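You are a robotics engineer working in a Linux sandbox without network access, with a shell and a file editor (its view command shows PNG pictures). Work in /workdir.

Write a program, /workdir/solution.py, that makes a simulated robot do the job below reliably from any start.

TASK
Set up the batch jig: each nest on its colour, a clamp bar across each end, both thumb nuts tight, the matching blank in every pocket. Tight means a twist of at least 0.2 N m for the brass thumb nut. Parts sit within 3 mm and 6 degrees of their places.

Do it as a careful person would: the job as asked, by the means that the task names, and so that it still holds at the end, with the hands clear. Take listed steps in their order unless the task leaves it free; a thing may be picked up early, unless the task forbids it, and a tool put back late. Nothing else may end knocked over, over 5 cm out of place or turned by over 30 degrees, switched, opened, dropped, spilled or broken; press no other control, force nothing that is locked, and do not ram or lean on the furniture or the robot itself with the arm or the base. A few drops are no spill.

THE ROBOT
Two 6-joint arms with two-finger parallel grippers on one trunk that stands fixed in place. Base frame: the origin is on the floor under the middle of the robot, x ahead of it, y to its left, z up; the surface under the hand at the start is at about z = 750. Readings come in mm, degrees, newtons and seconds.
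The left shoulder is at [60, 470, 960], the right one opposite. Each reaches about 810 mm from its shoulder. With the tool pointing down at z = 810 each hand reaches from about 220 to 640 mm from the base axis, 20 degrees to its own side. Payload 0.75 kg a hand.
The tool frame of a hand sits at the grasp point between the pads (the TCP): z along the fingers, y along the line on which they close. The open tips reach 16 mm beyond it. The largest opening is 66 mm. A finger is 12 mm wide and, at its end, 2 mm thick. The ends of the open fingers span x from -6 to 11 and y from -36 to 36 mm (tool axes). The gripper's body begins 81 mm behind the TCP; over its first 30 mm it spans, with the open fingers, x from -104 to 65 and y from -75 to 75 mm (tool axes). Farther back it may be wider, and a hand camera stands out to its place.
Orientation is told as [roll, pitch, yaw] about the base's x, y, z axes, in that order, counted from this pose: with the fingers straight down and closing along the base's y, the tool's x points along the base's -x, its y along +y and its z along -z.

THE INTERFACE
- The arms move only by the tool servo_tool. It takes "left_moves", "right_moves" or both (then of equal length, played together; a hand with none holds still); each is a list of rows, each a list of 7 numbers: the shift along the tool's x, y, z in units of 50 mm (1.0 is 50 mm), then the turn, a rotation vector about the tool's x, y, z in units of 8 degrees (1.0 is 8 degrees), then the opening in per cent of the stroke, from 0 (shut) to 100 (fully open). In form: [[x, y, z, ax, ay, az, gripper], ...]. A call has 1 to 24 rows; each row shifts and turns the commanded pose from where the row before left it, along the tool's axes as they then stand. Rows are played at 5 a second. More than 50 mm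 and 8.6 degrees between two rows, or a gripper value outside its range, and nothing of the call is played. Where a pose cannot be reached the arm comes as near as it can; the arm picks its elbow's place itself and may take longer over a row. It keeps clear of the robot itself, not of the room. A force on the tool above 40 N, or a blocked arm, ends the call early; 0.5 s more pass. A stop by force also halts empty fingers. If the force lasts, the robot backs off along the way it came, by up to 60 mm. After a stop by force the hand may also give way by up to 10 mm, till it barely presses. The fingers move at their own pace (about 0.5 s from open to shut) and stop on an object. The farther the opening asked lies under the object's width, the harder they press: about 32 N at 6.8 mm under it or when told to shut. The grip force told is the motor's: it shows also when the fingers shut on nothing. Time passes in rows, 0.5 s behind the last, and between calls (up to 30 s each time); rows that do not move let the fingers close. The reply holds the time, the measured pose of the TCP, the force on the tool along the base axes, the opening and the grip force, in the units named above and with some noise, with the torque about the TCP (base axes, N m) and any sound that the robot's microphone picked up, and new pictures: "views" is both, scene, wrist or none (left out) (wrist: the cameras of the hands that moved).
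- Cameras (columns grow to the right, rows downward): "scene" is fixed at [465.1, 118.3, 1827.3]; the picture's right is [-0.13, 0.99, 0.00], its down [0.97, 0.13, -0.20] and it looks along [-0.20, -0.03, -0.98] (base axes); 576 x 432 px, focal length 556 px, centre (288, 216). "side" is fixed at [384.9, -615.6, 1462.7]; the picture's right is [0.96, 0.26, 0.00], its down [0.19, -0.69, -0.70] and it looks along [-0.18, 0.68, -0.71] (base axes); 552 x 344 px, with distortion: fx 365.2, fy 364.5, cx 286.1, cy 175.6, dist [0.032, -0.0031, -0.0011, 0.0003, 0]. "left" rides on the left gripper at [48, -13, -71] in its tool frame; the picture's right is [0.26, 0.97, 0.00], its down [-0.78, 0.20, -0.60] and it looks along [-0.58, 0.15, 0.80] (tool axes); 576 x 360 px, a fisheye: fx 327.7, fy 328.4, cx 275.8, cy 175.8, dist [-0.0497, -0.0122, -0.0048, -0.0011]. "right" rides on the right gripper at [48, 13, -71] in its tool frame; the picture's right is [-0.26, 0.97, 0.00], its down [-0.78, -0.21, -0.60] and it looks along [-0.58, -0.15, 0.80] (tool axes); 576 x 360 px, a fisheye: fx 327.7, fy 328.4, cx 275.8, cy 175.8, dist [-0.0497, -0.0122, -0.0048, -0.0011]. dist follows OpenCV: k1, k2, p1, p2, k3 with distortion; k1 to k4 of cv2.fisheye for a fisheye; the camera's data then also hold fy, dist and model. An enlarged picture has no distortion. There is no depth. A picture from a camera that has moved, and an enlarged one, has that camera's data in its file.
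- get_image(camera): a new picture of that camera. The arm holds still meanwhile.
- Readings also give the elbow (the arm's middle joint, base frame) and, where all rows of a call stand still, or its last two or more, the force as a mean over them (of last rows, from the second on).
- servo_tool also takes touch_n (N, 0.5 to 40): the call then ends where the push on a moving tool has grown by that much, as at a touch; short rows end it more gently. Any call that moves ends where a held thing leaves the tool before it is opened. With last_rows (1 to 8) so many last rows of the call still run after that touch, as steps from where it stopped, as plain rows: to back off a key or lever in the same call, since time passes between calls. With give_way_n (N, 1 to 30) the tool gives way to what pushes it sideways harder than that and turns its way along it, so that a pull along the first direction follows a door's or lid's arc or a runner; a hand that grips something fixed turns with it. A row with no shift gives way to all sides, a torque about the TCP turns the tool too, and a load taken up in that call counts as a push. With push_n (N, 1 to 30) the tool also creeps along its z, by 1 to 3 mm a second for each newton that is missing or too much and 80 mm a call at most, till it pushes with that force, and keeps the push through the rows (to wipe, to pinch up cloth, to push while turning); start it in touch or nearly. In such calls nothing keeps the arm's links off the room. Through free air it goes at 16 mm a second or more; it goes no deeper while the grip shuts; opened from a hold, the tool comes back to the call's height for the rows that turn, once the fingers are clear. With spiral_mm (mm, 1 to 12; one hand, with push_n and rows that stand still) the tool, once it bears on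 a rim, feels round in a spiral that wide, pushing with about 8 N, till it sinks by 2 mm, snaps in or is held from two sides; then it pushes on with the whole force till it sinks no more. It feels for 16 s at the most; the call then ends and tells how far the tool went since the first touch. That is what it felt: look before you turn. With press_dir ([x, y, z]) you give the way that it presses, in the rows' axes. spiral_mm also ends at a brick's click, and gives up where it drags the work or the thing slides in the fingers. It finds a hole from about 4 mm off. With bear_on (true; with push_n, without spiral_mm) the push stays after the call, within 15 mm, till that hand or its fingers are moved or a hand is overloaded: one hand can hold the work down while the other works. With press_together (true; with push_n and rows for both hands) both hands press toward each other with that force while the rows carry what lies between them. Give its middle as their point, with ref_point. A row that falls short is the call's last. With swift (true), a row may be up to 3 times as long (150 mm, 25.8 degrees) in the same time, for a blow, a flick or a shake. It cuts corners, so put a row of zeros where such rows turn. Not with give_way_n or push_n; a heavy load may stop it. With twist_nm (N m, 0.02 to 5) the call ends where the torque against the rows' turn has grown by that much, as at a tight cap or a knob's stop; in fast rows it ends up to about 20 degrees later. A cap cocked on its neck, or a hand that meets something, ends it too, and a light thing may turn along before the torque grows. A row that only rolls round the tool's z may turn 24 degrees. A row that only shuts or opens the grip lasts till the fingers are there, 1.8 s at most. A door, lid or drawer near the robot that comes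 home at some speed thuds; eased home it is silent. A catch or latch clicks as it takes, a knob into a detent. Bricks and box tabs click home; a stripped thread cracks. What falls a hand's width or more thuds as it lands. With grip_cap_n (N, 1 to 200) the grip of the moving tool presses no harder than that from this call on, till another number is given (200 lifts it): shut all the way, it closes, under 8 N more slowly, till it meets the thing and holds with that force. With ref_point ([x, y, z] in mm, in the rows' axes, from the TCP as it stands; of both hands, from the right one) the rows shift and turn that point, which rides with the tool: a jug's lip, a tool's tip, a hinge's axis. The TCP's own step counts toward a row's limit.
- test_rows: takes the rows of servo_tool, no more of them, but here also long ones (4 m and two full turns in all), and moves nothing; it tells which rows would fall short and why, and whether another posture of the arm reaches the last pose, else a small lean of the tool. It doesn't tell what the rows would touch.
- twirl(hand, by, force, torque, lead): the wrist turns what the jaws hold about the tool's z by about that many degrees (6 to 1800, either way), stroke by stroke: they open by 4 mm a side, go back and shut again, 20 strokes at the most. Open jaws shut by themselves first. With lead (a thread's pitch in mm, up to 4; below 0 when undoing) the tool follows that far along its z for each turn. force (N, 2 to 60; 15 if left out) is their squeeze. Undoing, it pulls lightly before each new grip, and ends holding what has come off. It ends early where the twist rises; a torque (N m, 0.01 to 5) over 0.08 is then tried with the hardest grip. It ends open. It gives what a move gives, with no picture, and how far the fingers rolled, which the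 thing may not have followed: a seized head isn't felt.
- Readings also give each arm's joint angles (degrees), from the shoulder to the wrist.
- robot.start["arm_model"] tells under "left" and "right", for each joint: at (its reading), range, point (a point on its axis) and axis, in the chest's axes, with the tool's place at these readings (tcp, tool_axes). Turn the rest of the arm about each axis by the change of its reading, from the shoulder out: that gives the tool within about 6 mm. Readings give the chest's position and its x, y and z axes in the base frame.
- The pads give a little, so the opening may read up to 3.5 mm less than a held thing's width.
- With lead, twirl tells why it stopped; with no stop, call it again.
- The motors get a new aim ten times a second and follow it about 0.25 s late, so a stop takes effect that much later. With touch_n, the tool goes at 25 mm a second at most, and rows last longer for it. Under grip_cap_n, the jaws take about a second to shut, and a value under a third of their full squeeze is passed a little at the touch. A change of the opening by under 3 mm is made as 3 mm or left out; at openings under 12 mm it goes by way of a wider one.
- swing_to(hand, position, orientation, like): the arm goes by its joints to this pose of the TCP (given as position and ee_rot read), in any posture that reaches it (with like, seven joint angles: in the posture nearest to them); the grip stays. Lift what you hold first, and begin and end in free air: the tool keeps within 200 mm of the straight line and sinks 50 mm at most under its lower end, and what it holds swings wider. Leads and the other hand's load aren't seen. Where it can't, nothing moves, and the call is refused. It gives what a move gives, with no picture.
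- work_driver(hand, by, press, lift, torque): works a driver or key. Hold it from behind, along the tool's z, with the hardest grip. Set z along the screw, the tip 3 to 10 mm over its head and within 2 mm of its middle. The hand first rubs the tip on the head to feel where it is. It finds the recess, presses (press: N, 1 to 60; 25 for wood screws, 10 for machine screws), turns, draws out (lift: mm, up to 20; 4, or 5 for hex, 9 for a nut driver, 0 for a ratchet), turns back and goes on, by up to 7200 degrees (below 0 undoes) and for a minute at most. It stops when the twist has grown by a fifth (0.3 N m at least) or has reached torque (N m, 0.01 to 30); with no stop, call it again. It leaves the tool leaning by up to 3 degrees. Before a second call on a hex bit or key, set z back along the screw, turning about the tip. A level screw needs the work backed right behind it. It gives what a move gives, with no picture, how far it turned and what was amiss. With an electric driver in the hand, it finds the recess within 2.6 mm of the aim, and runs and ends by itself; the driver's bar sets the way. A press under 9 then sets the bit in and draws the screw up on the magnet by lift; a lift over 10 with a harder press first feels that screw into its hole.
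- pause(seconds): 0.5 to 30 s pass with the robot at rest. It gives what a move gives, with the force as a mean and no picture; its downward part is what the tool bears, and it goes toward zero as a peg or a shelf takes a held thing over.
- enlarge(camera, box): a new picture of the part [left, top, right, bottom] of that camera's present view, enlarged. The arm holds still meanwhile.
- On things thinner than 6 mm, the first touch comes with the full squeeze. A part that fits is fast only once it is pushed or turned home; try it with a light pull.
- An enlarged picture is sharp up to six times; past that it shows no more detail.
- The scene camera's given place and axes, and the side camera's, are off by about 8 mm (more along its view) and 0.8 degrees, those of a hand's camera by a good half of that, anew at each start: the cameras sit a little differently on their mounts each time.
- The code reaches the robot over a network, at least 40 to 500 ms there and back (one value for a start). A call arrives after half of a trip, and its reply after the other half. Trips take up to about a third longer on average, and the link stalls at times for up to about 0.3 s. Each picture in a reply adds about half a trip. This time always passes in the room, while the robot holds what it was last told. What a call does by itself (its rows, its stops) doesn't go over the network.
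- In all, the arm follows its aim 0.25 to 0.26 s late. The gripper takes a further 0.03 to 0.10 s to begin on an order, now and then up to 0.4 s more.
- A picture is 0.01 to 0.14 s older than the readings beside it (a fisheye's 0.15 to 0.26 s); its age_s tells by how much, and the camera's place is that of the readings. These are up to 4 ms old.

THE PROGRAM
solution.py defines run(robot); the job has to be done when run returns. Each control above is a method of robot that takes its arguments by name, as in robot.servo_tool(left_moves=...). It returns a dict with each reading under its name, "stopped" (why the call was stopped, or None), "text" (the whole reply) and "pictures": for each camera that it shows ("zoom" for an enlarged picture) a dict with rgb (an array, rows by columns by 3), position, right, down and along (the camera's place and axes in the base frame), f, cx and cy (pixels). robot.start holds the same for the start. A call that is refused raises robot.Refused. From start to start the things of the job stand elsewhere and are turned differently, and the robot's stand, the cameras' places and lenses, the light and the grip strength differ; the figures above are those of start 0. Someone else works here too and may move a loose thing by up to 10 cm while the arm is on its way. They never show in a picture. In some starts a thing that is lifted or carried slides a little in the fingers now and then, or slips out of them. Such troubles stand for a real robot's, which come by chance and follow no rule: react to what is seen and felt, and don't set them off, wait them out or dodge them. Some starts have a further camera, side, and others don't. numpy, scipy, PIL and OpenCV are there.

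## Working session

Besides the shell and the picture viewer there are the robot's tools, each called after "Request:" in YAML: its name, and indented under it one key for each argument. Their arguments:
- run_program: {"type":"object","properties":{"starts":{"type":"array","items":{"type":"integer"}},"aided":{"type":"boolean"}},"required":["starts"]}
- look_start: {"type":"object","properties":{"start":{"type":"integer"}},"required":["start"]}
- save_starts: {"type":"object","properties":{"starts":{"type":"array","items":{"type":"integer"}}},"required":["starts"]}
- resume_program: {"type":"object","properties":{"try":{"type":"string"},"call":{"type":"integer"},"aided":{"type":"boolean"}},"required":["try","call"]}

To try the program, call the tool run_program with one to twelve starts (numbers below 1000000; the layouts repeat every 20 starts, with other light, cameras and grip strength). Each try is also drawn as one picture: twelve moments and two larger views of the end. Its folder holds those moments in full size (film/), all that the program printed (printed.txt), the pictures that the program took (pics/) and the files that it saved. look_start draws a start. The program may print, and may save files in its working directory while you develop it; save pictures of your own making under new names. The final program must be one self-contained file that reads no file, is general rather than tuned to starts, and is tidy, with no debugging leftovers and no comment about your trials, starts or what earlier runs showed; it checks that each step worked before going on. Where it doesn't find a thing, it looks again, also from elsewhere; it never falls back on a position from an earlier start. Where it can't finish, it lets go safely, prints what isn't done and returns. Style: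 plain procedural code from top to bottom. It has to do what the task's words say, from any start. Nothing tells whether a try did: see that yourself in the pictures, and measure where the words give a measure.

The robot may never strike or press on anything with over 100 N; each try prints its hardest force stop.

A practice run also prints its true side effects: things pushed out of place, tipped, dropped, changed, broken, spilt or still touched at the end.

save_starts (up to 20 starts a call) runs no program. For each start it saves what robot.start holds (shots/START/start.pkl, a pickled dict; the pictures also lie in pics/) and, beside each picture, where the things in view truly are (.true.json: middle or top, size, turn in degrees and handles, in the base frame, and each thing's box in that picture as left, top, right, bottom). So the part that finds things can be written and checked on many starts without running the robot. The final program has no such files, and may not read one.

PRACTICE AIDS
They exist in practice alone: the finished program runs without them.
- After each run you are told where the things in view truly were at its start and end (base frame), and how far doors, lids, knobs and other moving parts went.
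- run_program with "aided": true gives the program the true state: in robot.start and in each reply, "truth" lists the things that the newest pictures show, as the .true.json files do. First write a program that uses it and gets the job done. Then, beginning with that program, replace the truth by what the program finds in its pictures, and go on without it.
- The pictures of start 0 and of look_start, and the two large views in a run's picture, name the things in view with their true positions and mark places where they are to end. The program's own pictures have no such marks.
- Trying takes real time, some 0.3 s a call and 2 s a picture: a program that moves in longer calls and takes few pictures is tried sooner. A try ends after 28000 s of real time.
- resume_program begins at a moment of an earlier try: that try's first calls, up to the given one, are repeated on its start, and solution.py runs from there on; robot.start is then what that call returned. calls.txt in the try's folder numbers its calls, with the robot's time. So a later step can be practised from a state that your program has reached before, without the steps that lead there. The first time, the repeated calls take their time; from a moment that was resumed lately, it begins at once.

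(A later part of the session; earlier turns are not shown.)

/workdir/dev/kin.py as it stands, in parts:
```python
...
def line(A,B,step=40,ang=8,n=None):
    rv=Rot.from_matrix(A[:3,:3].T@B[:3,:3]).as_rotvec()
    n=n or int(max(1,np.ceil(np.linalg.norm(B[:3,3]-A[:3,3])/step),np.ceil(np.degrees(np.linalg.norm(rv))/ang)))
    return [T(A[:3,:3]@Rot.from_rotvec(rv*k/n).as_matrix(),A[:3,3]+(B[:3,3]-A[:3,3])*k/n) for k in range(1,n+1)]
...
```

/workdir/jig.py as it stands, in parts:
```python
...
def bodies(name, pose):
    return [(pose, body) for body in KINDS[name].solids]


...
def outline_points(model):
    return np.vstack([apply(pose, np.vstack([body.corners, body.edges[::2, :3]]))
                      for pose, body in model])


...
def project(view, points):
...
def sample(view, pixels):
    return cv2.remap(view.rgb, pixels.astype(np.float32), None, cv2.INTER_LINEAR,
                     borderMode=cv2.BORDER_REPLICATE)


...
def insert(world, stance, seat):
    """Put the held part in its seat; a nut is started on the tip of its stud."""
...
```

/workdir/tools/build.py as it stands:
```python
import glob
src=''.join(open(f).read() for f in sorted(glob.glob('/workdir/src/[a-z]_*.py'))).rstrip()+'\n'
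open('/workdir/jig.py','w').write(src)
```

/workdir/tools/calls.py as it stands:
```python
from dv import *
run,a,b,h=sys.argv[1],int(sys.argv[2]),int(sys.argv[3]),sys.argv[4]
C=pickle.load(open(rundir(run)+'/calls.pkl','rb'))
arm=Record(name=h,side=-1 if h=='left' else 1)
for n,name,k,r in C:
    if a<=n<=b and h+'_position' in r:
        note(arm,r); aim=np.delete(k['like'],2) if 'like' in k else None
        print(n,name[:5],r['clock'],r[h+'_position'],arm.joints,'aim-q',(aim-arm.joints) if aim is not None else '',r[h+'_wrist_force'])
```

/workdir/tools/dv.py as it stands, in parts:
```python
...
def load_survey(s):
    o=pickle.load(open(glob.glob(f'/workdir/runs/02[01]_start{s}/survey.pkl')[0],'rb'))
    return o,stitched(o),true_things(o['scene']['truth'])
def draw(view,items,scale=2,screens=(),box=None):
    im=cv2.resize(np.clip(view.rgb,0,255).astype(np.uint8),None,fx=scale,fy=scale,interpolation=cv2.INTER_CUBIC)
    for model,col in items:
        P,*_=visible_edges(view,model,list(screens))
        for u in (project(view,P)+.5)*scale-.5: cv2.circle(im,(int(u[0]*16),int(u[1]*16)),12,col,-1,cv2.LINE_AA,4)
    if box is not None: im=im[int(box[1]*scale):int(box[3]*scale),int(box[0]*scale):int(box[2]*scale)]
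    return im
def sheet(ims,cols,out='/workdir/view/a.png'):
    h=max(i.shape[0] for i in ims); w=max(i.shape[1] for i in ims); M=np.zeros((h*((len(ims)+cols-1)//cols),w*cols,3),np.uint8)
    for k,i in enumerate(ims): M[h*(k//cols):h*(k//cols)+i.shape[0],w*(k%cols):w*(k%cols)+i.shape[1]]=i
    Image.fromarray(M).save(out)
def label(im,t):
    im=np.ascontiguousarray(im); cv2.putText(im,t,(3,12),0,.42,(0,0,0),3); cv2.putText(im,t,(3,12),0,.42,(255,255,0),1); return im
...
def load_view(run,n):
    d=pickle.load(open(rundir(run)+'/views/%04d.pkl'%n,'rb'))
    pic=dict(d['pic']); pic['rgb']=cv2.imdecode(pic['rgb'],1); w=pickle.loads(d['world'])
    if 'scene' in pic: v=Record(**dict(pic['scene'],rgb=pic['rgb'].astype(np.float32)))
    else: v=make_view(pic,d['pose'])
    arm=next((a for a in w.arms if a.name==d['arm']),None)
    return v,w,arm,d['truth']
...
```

```bash
cd /workdir; python - <<'E'
import sys; sys.path.insert(0,'tools')
from dv import *
ims=[]
for s in (116,115,113,112,105,104):
    o,v,T=load_survey(s)
    jig=[p for n,p in T if n=='jig'][0]
    far=outline_points(bodies('jig',jig)[:1])[:,0].max()
    xs,ys=np.meshgrid(np.arange(150,800,1.3),np.arange(-700,700,1.3),indexing='ij')
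    im=np.clip(sample(v,project(v,np.dstack([xs,ys,np.full(xs.shape,750.)]))),0,255).astype(np.uint8)
    im=np.ascontiguousarray(im); r=int((far+22-150)/1.3); cv2.line(im,(0,r),(im.shape[1],r),(255,0,255),1)
    ims.append(label(im,str(s)))
sheet(ims,2)
E
```

```text
(no output)
```

View /workdir/view/a.png

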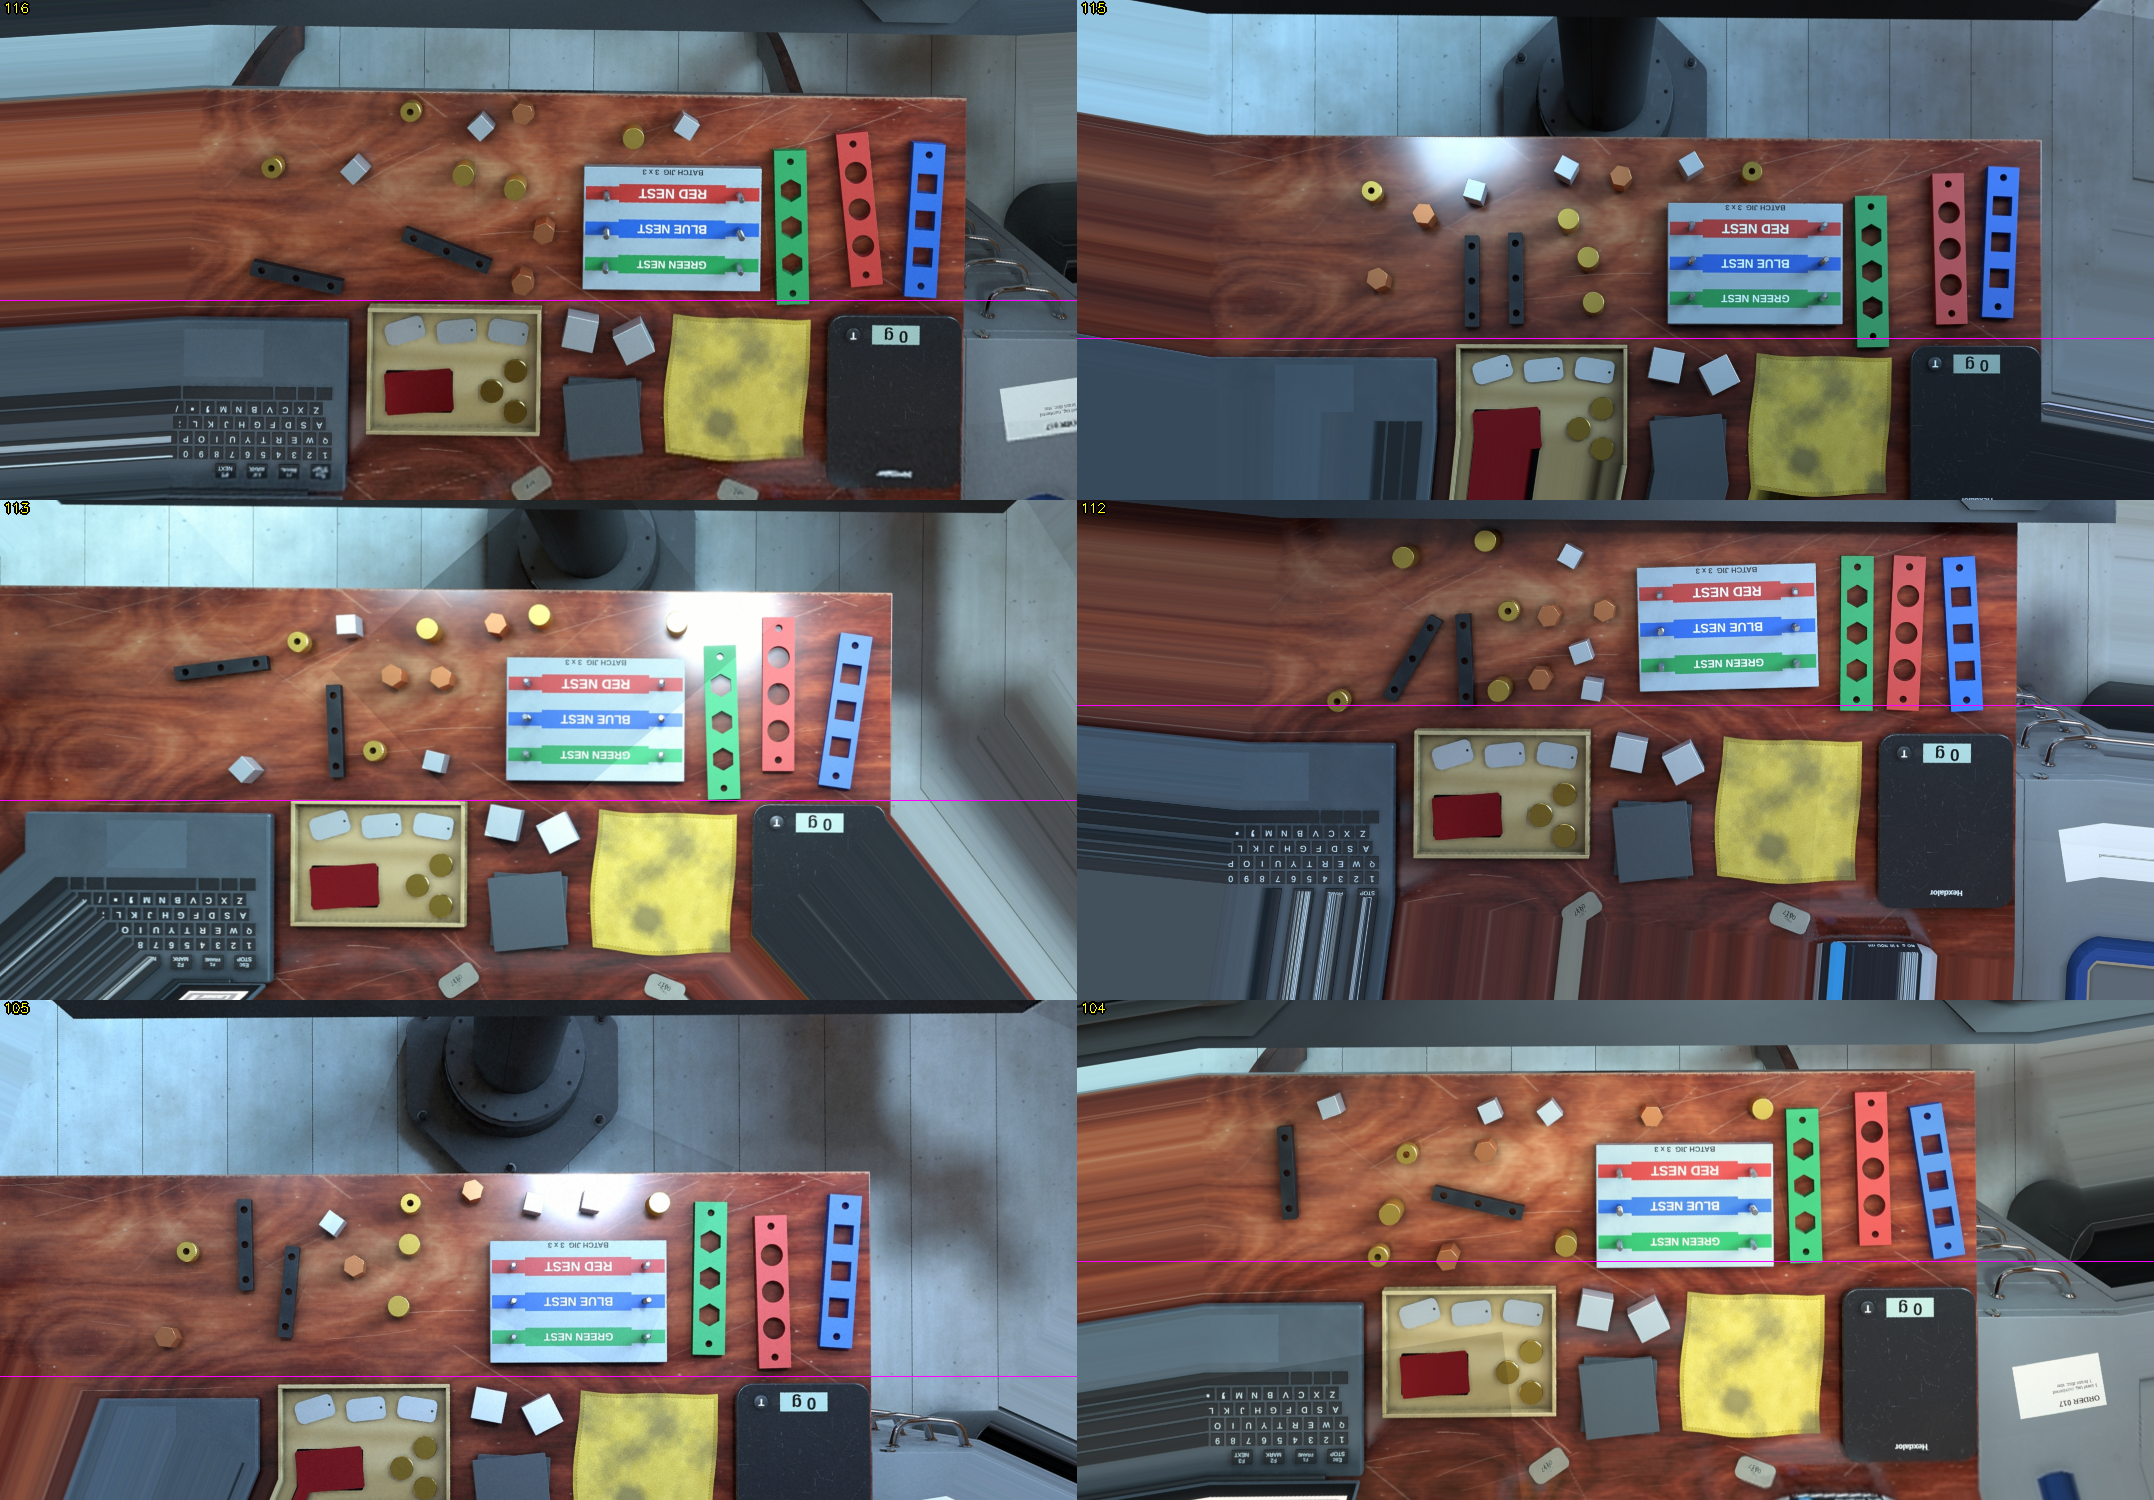

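```bash
cd /workdir; for x in "029_start11 111" "029_start19 181" "029_start18 1179" "030_start18 317"; do set -- $x; echo "== $x"; awk -v n=$2 '$1>=n-12 && $1<=n+30' runs/$1/log.txt | grep -E "pick|locate|plan ->|TROUBLE" | cut -c1-170 | head -8; done; grep -h "not where it was" runs/026*/log.txt | grep TROUBLE; grep -H "locate -> False" runs/02[69]*/log.txt | cut -c1-170; python - <<'E'
import sys; sys.path.insert(0,'tools')
from dv import *
ims=[]
for run,n in (('029_start11',111),('029_start19',181),('029_start18',1179),('030_start18',317)):
    v,w,arm,T=load_view(run,n)
    ims.append(label(draw(v,[(bodies(p.name,p.pose),(255,0,255)) for p in w.parts if not p.seat],scale=1.6),run))
sheet(ims,2)
E
```

```text
== 029_start11 111
 105  141.2 plan -> red nest SEAT [  0. -45.] cost 0.00 | ('left', 0, 0) q [ 50.  59.  47.  -4.  74. 136.] 
 105  141.2 pick red nest [451.  295.2 750. ] h0.2 t0.0 ('left', 0, 0) q [ 26.  34. 100.  -4.  45.  23.]
 111  148.2     TROUBLE in locate : the red nest is not where it was
 126  155.6 plan -> red nest SEAT [  0. -45.] cost 0.22 | ('left', 0, 0) q [ 50.  59.  47.  -4.  74. 136.] 
 126  155.6 pick red nest [461.5 209.7 750. ] h178.6 t0.0 ('left', 0, 0) q [  35.   41.   87.   -4.   52. -150.]
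 130  171.5   locate -> True [461.4 209.8 750.7] h178.3 t0.2 true [462.0, 206.0] z750.0 yaw -2.0 tilt 0 
 139  181.2 pick -> True gap 40.6 (13 calls 0.3s)
== 029_start19 181
 174  216.6 plan -> bar SEAT [84.  0.] cost 0.60 | ('right', 0, 0) q [  41.   55.   52.    2.   73. -138.] 
 174  216.6 pick bar [ 498.1 -382.5  750. ] h-4.7 t0.0 ('right', 0, 0) q [10. 38. 92.  2. 51. 15.]
 181  226.6     TROUBLE in locate : the bar is not where it was
 193  233.8 plan -> bar SEAT [84.  0.] cost 1.16 | ('right', 0, -22) q [  39.   61.   41.    2.   78. -139.] 
 193  233.8 pick bar [ 468.7 -378.5  750. ] h-5.1 t0.0 ('right', 0, -22) q [ 12.  31. 105.   2.  44.  17.]
 197  245.8   locate -> True [ 468.7 -381.8  748.9] h-5.3 t0.7 true [482.0, -386.0] z750.0 yaw -5.0 tilt 0 
 202  251.4 pick -> True gap 17.7 (9 calls 0.2s)
== 029_start18 1179
1171 1284.5 plan -> seal SEAT [ 47. -45.] cost 2.05 | ('right', 23, 0) q [ 58.  60.  45.   6.  53. -21.] 
1171 1284.5 pick seal [507.  -37.5 750. ] h-17.9 t0.0 ('right', 23, 0) q [ 51.  61.  47. -26.  65.  77.]
1179 1295.7     TROUBLE in locate : the seal is not where it was
1191 1303.0 plan -> seal SEAT [ 47. -45.] cost 1.38 | ('left', 16, 0) q [ 53.  46.  71. -12.  71. 121.] 
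1191 1303.0 pick seal [411.4 -46.1 750. ] h-61.3 t0.0 ('left', 16, 0) q [55. 60. 46.  5. 58. -6.]
1195 1314.5   locate -> True [411.3 -48.7 748.5] h-61.3 t0.8 true [407.0, -62.0] z750.0 yaw 167.0 tilt 0 
1203 1322.5 pick -> True gap 26.4 (12 calls 0.1s)
== 030_start18 317
 310  334.4 plan -> seal SEAT [  0. -45.] cost 0.02 | ('left', 0, 0) q [ 44.  37.  88.   3.  55. -45.] 
 310  334.4 pick seal [356.5  -2.6 750. ] h164.7 t0.0 ('left', 0, 0) q [  58.   56.   54.    3.   71. -136.]
 317  343.9     TROUBLE in locate : the seal is not where it was
 329  351.0 plan -> seal SEAT [  0. -45.] cost 1.22 | ('left', -23, 0) q [ 50.  49.  67. -11.  83. -34.] 
 329  351.0 pick seal [412.7 -71.8 750. ] h145.5 t0.0 ('left', -23, 0) q [  60.   61.   47.   -9.   53. -147.]
 333  364.5   locate -> True [411.4 -72.9 750.4] h145.5 t0.1 true [407.0, -87.0] z750.0 yaw 131.0 tilt 0 
 342  373.2 pick -> True gap 26.4 (13 calls 0.1s)
 724  689.5     TROUBLE in locate : the nut is not where it was
1083 1049.3     TROUBLE in locate : the nut is not where it was
1232 1202.4     TROUBLE in locate : the nut is not where it was
1319 1290.4     TROUBLE in locate : the nut is not where it was
1406 1378.4     TROUBLE in locate : the nut is not where it was
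1493 1466.6     TROUBLE in locate : the nut is not where it was
 209  260.9     TROUBLE in locate : the bar is not where it was
 113  147.5     TROUBLE in locate : the green nest is not where it was
runs/026_start9/log.txt: 201  210.8   locate -> False [ 496.9 -298.8  750.9] h-49.6 t0.6 true [502.0, -307.0] z750.0 yaw -50.0 tilt 0 
```

View /workdir/view/a.png

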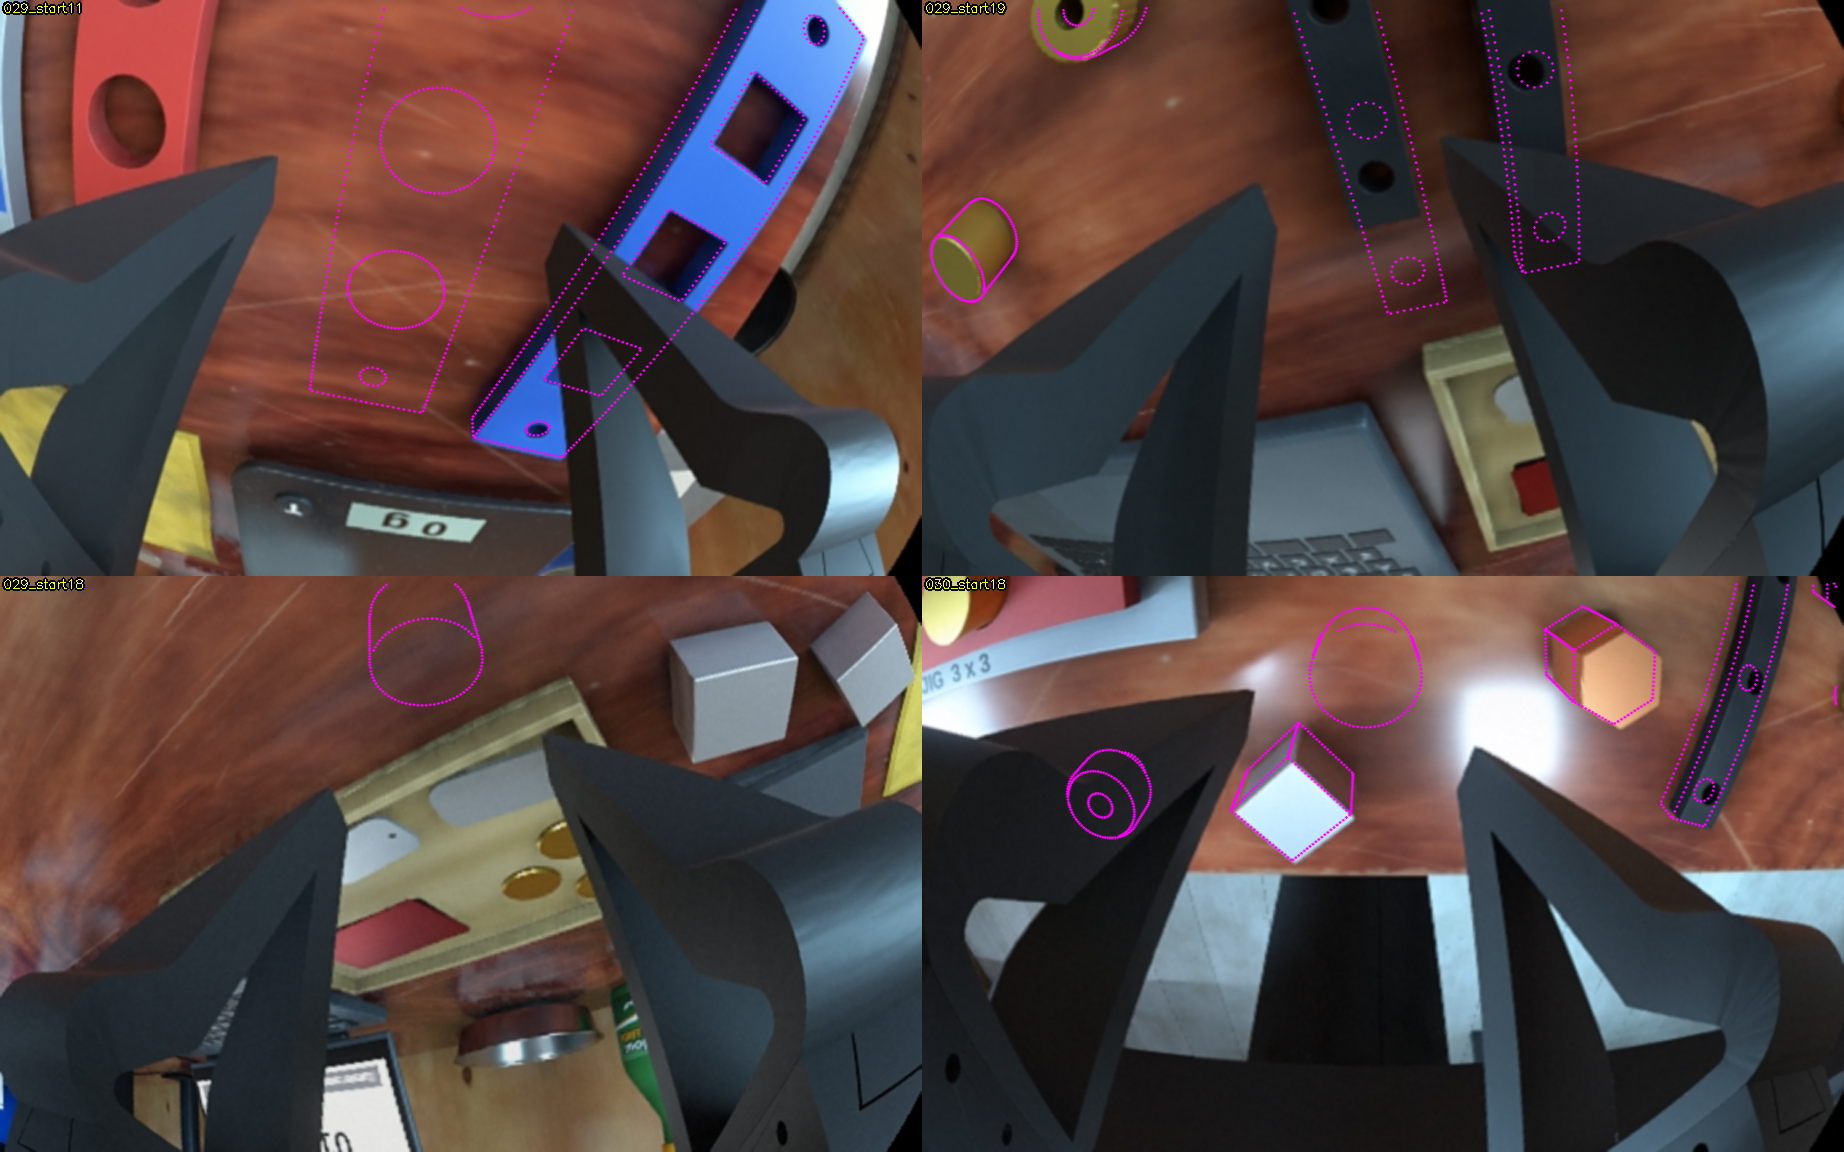

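```bash
cd /workdir; python - <<'E'
import sys; sys.path.insert(0,'tools')
from dv import *
S=[]
for f in sorted(glob.glob('runs/029_start1[135-9]/ck/*.pkl')):
    w=pickle.load(open(f,'rb'))
    S+=[a.sag for a in w.arms]
S=np.array(S); print(np.percentile(S,[0,2,50,98,100],axis=0))
print([a.sag for a in pickle.load(open(sorted(glob.glob('runs/029_start5/ck/*.pkl'))[-1],'rb')).arms])
ims=[]
for run,n in (('029_start11',1370),('029_start17',783),('029_start15',597),('029_start17',1033)):
    v,w,arm,T=load_view(run,n)
    ims.append(label(draw(v,[],scale=1.6),run))
sheet(ims,2)
E
awk '$1>=1360 && $1<=1380' runs/029_start11/log.txt | cut -c1-200 | head -12;  awk '$1>=783 && $1<=783' runs/029_start17/log.txt | cut -c1-200;  awk '$1>=597 && $1<=597' runs/029_start15/log.txt | cut -c1-200; awk '$1>=1033 && $1<=1033' runs/029_start17/log.txt | cut -c1-200
```

```text
[[-0.2  -1.59 -2.23 -0.38 -0.41 -0.39]
 [-0.15 -1.43 -1.11 -0.26 -0.28 -0.24]
 [ 0.01 -1.19 -0.58  0.01  0.    0.  ]
 [ 0.14 -1.02 -0.36  0.22  0.42  0.18]
 [ 0.25 -0.75 -0.09  0.35  0.62  0.29]]
[array([ 0.11, -0.92, -1.15, -0.09,  0.42,  0.18]), array([ 0.08, -1.2 , -0.58, -0.43, -0.17,  0.04])]
1361 1645.6   look_closer -> [ 392.8  -162.52  750.  ] [] 
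1364 1649.8   look_closer -> [ 517.8  -162.52  750.  ] ['seal 0.76 [ 544. -219.]'] 
1367 1653.5     seat_sighting -> seal score 0.00 share 0.00 lie [0. 0. 0. 0. 0. 0.] IN true [379.0, 36.0] z750.0 yaw 173.0 tilt 0 
1367 1653.5     seat_sighting -> seal score 0.00 share 0.00 lie [0. 0. 0. 0. 0. 0.] IN true [379.0, 36.0] z750.0 yaw 173.0 tilt 0 
1367 1653.5   look_closer -> [392.8  -42.52 750.  ] ['seal 0.78 [380.  38.]'] 
1370 1657.3     seat_sighting -> seal score 0.41 share 0.59 lie [ 1.05 -0.36  9.24 -0.12  0.75 -0.05] OUT true [379.0, 36.0] z750.0 yaw 173.0 tilt 0 
1370 1657.3     seat_sighting -> seal score 0.62 share 0.88 lie [-0.09 -2.01 -2.55  0.74 -0.51 -0.01] IN true [379.0, 36.0] z750.0 yaw 173.0 tilt 0 
1370 1657.3   look_closer -> [517.8  -42.52 750.  ] ['seal 0.54 [444.  42.]', 'seal 0.75 [443.  -4.]'] 
1370 1657.3 survey -> jig [489.5  43.2 750. ] h-89.8 t0.0 true [490.0, 40.0] z750.0 yaw -90.0 tilt 0
1370 1657.3 plan  
1370 1657.3 plan -> cube STAGE [370.9 -36.5 750. ] h-90.0 t0.0 cost 3.92 | ('right', 0, 0) q [ 55.  49.  69.  -2.  63. 142.] 
1370 1657.3 pick cube [ 439.7 -163.4  750. ] h91.1 t0.0 ('right', 0, 0) q [ 40.  41.  84.  -2.  56. -54.]
 783 1002.6   find_jig -> reach 0 share 0.70 n 1275 moved [ 0.25  0.5  -0.04 -0.02 -0.08 -0.06] 
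 783 1002.6   seat_sighting -> cube score 0.93 share 0.95 lie [ 0.51 -0.29  3.08 -0.67 -0.74 -0.14] OUT true [410.0, 35.0] z764.0 yaw 86.0 tilt 0 
 783 1002.6   TROUBLE in insert : the cube does not sit in its place
 783 1002.6 PRINT Looking again: the cube does not sit in its place
 597  713.0   find_jig -> reach 0 share 0.77 n 584 moved [ 0.23  0.38 -0.31  0.4  -0.02  0.07] 
 597  713.0   seat_sighting -> hexagon score 0.88 share 0.89 lie [ 0.12 -1.78  4.41 -1.39 -0.76 -0.22] OUT true [535.0, 142.0] z764.0 yaw -90.0 tilt 0 
 597  713.0   TROUBLE in insert : the hexagon does not sit in its place
 597  713.0 PRINT Looking again: the hexagon does not sit in its place
1033 1307.4   find_jig -> reach 0 share 0.77 n 772 moved [ 0.23 -0.12 -0.13  0.25 -0.06 -0.11] 
1033 1307.4   seat_sighting -> hexagon score 0.65 share 0.87 lie [ 0.07 -0.72  5.07 -1.1   1.84 -0.49] OUT true [319.0, 86.0] z764.0 yaw 56.0 tilt 0 
1033 1307.4   TROUBLE in insert : the hexagon does not sit in its place
1033 1307.4 PRINT Looking again: the hexagon does not sit in its place
```

View /workdir/view/a.png

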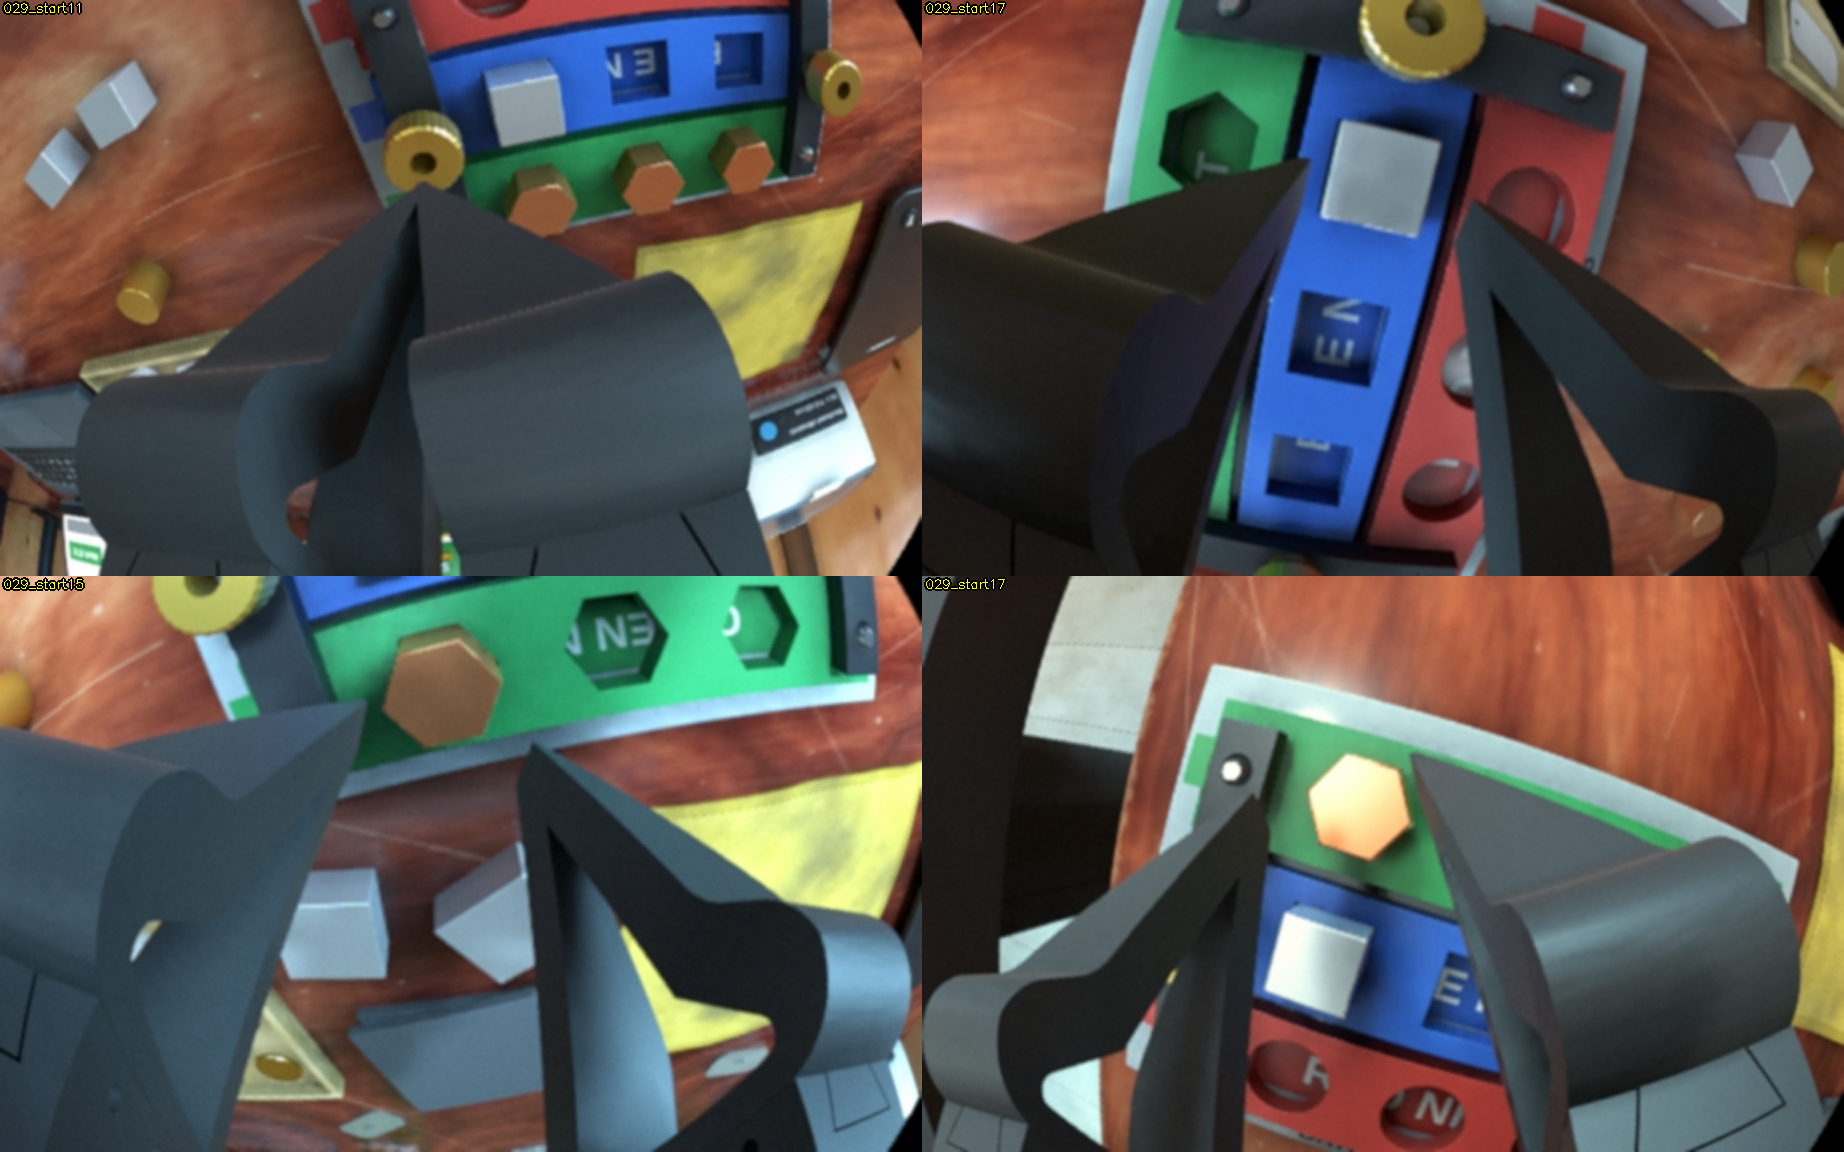

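```bash
cd /workdir; python tools/calls.py 029_start5 1346 1362 right | cut -c1-180; python - <<'E'
import sys; sys.path.insert(0,'tools')
from dv import *
C=pickle.load(open('runs/029_start5/calls.pkl','rb'))
for n,name,k,r in C:
    if n in (1350,1357,1358): print(n,k,r['text'][:700])
E
ls runs/029_start5 runs/029_start5/film
```

```text
1346 pause 1840.5 [489.0, -299.4, 828.3] [23.25 35.76 82.68 -3.87 69.09 25.97] aim-q  [-4.1, -1.2, -0.7]
1348 swing 1842.5 [502.3, -354.7, 810.0] [17.23 37.64 83.48 -6.49 67.87 25.59] aim-q [-0.08 -0.4   0.01  0.08 -0.05 -0.31] [0.3, 0.2, 1.3]
1349 swing 1843.7 [494.6, -357.4, 813.6] [17.27 37.36 83.53 -6.56 70.39 25.59] aim-q [-0.12 -2.03 -1.12  0.17  0.42 -0.34] [-0.3, -0.6, -2.4]
1350 swing 1845.7 [445.8, -46.3, 835.4] [ 60.27  43.97  76.33 -50.54  54.13  86.51] aim-q [-0.11 -0.49 -1.11 -0.59  0.03  0.16] [-2.7, -3.3, 0.9]
1351 swing 1846.8 [450.5, -40.7, 805.3] [ 60.26  47.75  76.31 -55.01  50.47  92.25] aim-q [-0.11  0.66  0.16  0.51 -0.54  0.05] [-2.5, -2.6, 11.3]
1352 swing 1848.0 [452.0, -40.2, 804.7] [ 60.21  47.84  76.56 -56.02  49.9   93.29] aim-q [-0.8   1.3   1.01  0.98 -0.54  0.21] [-2.8, 0.1, 20.0]
1353 swing 1849.2 [458.1, -34.2, 801.6] [ 60.11  49.18  75.29 -58.16  49.02  95.56] aim-q [ 0.29  3.32  0.68  1.41 -1.34  0.32] [-8.0, -10.7, 31.3]
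1354 swing 1850.4 [452.3, -37.7, 801.5] [ 60.12  48.29  76.12 -55.61  49.26  94.46] aim-q [ 0.88  0.92  1.19  2.17  0.62 -0.39] [6.3, 3.6, 13.5]
1355 swing 1851.5 [453.3, -33.4, 801.3] [ 60.46  49.03  75.15 -56.62  49.6   96.03] aim-q [ 1.54  3.54  0.56  1.47 -1.4   0.42] [-6.6, -12.2, 31.4]
1356 swing 1852.7 [445.7, -33.6, 801.1] [ 60.85  48.36  75.73 -54.49  49.88  95.18] aim-q [ 1.76  1.05  1.42  2.65  0.07 -0.92] [7.1, 3.8, 15.5]
1357 swing 1853.8 [420.6, -18.4, 774.2] [ 63.62  51.2   75.38 -54.33  49.01  96.18] aim-q [-0.02  1.57  0.18  0.79 -0.74  0.46] [-4.6, -8.2, 20.3]
1358 swing 1854.9 [422.2, -16.7, 774.0] [ 63.62  51.59  74.8  -54.65  49.09  96.9 ] aim-q [-0.01  2.27  0.61  0.47 -1.41  0.7 ] [-8.7, -10.5, 27.8]
1359 swing 1856.0 [422.3, -16.1, 773.8] [ 63.71  51.68  74.85 -55.26  49.02  97.7 ] aim-q [-0.11  2.78  0.45  0.72 -1.66  0.42] [-9.4, -11.8, 29.8]
1360 swing 1857.0 [423.0, -15.5, 773.8] [ 63.7   51.77  74.77 -55.54  48.91  97.97] aim-q [-0.09  3.06  0.46  0.8  -1.72  0.47] [-9.3, -12.5, 31.6]
1361 swing 1858.1 [423.4, -14.7, 773.8] [ 63.76  51.9   74.65 -55.95  48.92  98.25] aim-q [-0.16  3.3   0.51  1.   -1.91  0.5 ] [-10.0, -12.7, 34.0]
1362 pause 1859.5 [423.8, -14.2, 773.8] [ 63.76  51.98  74.54 -56.08  48.88  98.25] aim-q  [-8.5, -10.9, 32.5]
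1350 {'hand': 'right', 'position': [451.21249509694024, -41.28891098902746, 847.4553694917822], 'orientation': [-8.331579408403252, -42.67553564620767, 5.4575120558406365], 'like': [60.153832103629945, 43.478544131959886, 0.0, 75.22012554565087, -51.12662468217349, 54.15606054660979, 86.66302384523847]} clock: 1845.7
left_position: [179.1, 539.6, 1065.5]
left_ee_rot: [0.1, -1.0, 30.0]
left_wrist_force: [0.3, -0.2, 0.9]
left_moment: [-0.03, 0.01, 0.0]
left_finger_gap: 40.3
left_grip_force: 0.1
left_joint angles: [-30.1, -43.2, 0.0, 124.5, -0.1, 97.8, -0.2]
left_elbow: [-80.1, 389.0, 1218.9]
right_position: [445.8, -46.3, 835.4]
right_ee_rot: [-9.8, -41.3, 6.4]
right_wrist_force: [-2.7, -3.3, 0.9]
right_moment: [0.05, 0.09, 0.04]
right_finger_gap: 22.8
right_grip_force: 33.4
right_joint angles: [60.3, 43.9, 0.0, 76.3, -50.5, 54.2, 86.4]
right_elbow: [185.1, -252.0, 1135.0]
chest position: [0.0, 0.0, 960.0]
chest axes: [[1.0, 0.0, 0.0], [0.0, 1.0, 0.0], [0.0, 0.0, 1.0]]
1357 {'hand': 'right', 'position': [416.0818193194725, -22.030532523874747, 756.162124311615], 'orientation': [-5.897790434403594, -40.11636258175144, 5.096134505779076], 'like': [63.60383210362995, 52.775197537350714, 0.0, 75.5578916230094, -53.546118409866125, 48.26344229352835, 96.63937443879853]} clock: 1853.8
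left_position: [179.1, 539.6, 1065.5]
left_ee_rot: [0.1, -1.0, 30.0]
left_wrist_force: [-0.4, -0.7, 1.0]
left_moment: [-0.01, -0.03, 0.0]
left_finger_gap: 40.3
left_grip_force: 0.1
left_joint angles: [-30.1, -43.2, 0.0, 124.5, -0.1, 97.8, -0.2]
left_elbow: [-80.1, 389.0, 1218.9]
right_position: [420.6, -18.4, 774.2]
right_ee_rot: [-5.5, -41.6, 5.2]
right_wrist_force: [-4.6, -8.2, 20.3]
right_moment: [0.12, -0.01, 0.04]
right_finger_gap: 23.0
right_grip_force: 32.4
right_joint angles: [63.6, 51.2, 0.0, 75.3, -54.2, 49.1, 96.0]
right_elbow: [180.0, -226.9, 1102.0]
chest position: [-0.4, -0.1, 960.1]
chest axes: [[1.0, 0.0, 0.0004], [0.0, 1.0, 0.0001], [-0.0004, -0.0001, 1.0]]
1358 {'hand': 'right', 'position': [415.73116692629674, -22.438865339838124, 747.108386938081], 'orientation': [-5.879411826116168, -40.079565918635375, 5.119026688649669], 'like': [63.60383210362995, 53.85041759265932, 0.0, 75.41004652081544, -54.18020788030627, 47.679355534532355, 97.59902834299919]} clock: 1854.9
left_position: [179.1, 539.6, 1065.5]
left_ee_rot: [0.1, -1.0, 30.0]
left_wrist_force: [-0.7, -0.2, -0.1]
left_moment: [0.02, -0.03, -0.01]
left_finger_gap: 40.3
left_grip_force: 0.1
left_joint angles: [-30.1, -43.2, 0.0, 124.5, -0.1, 97.8, -0.2]
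left_elbow: [-80.1, 389.0, 1218.9]
right_position: [422.2, -16.7, 774.0]
right_ee_rot: [-4.9, -42.0, 4.4]
right_wrist_force: [-8.7, -10.5, 27.8]
right_moment: [0.15, 0.08, 0.03]
right_finger_gap: 22.8
right_grip_force: 33.0
right_joint angles: [63.6, 51.5, 0.0, 74.9, -54.6, 49.0, 96.9]
right_elbow: [181.0, -225.8, 1100.2]
chest position: [-0.6, -0.1, 960.1]
chest axes: [[1.0, 0.0, 0.0005], [0.0, 1.0, 0.0002], [-0.0005, -0.0002, 1.0]]
runs/029_start5:
calls.pkl
calls.txt
ck
film
film.png
jig_copy.txt
log.txt
pics
printed.txt
solution.py
views

runs/029_start5/film:
00_0s.png
01_79s.png
02_139s.png
03_269s.png
04_508s.png
05_776s.png
06_956s.png
07_1287s.png
08_1713s.png
09_1933s.png
10_1991s.png
11_2173s.png
```

```bash
cd /workdir; cat tools/an38.py; echo ------; cat tools/an40.py; echo -----; cat tools/an41.py
```

```text
# collect aim views of blanks: estimated vs true offset
from dv import *
import re
rows=[]
for run in sorted(glob.glob('/workdir/runs/029*')+glob.glob('/workdir/runs/030*')):
    L=open(run+'/log.txt').read().split('\n'); seat=None; k=0; cnt={}
    for l in L:
        m=re.search(r"plan -> (\w+) SEAT \[(.*?)\].*\('(\w+)', (-?\d+)",l)
        if m: seat=(m[1],np.array(m[2].split(),float),m[3],int(m[4])); k=0; cnt[m[1]]=cnt.get(m[1],0)+1
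        m=re.match(r' *(\d+).*sideways -> ([\d.]+) \[(.*?)\]',l)
        if m and seat and seat[0] in BLANK_FOR.values():
            k+=1
            if k<=6 and cnt[seat[0]]<=7: rows.append((run.split('/')[-1],int(m[1])-1,seat,k,np.array(m[3].split(),float)))
pickle.dump(rows,open('/workdir/view/aims.pkl','wb')); print(len(rows))
------
# cache: plain-view results + zoom view for each aim
from an39 import *
data=[]
for r in rows:
    run,n,(name,sxy,side,lean),k,_=r
    v,w,arm,t=load_view(run,n); tr=true_offset(t,name,sxy,None)
    if tr is None or (name=='seal' and k>3): continue
    seat=next(s for s in w.seats if s.name==name and norm(s.pose[:2,3]-sxy)<1); h0=arm.hold
    try: sh=measure_hold(arm,v); pocket=seat_pose(w,arm,v,seat)
    except Trouble: continue
    data.append(Record(run=run,n=n,name=name,k=k,lean=lean,tool=v.pose@inv(arm.mount),cam=v.pose,hold=arm.hold,h0=h0,pocket=pocket,true=tr[0],tilt=tr[1],gap=arm.gap,share=sh))
pickle.dump(data,open('/workdir/view/aimdata.pkl','wb')); print(len(data))
-----
from dv import *
data=pickle.load(open('/workdir/view/aimdata.pkl','rb'))
def err(d,held):
    e=middle(d.name,held)-middle(d.name,d.pocket)-d.true; ray=held[:3,3]-d.cam[:3,3]; f=ray[:2]/norm(ray[:2])
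    return np.r_[e[:2]@f,e[:2]@[-f[1],f[0]],e[2],tilt(inv(d.pocket)@held)-d.tilt]
if __name__=='__main__':
    ims=[]
    bad=[d for d in data if abs(err(d,d.tool@d.hold)[2]+.8)>2 or abs(err(d,d.tool@d.hold)[3])>3.5]
    for d in bad: print(d.run,d.n,d.name,d.k,err(d,d.tool@d.hold),'true tilt',d.tilt,'share %.2f'%d.share,d.gap)
    seen=set()
    for d in bad:
        if (d.run,d.n//60) in seen: continue
        seen.add((d.run,d.n//60)); v,*_=load_view(d.run,d.n+1)
        im=draw(v,[(bodies(d.name,d.tool@d.hold),(255,0,0))],1); ims.append(label(cv2.resize(im,None,fx=.7,fy=.7),'%s %d'%(d.run,d.n)))
    sheet(ims[:8],4)
```

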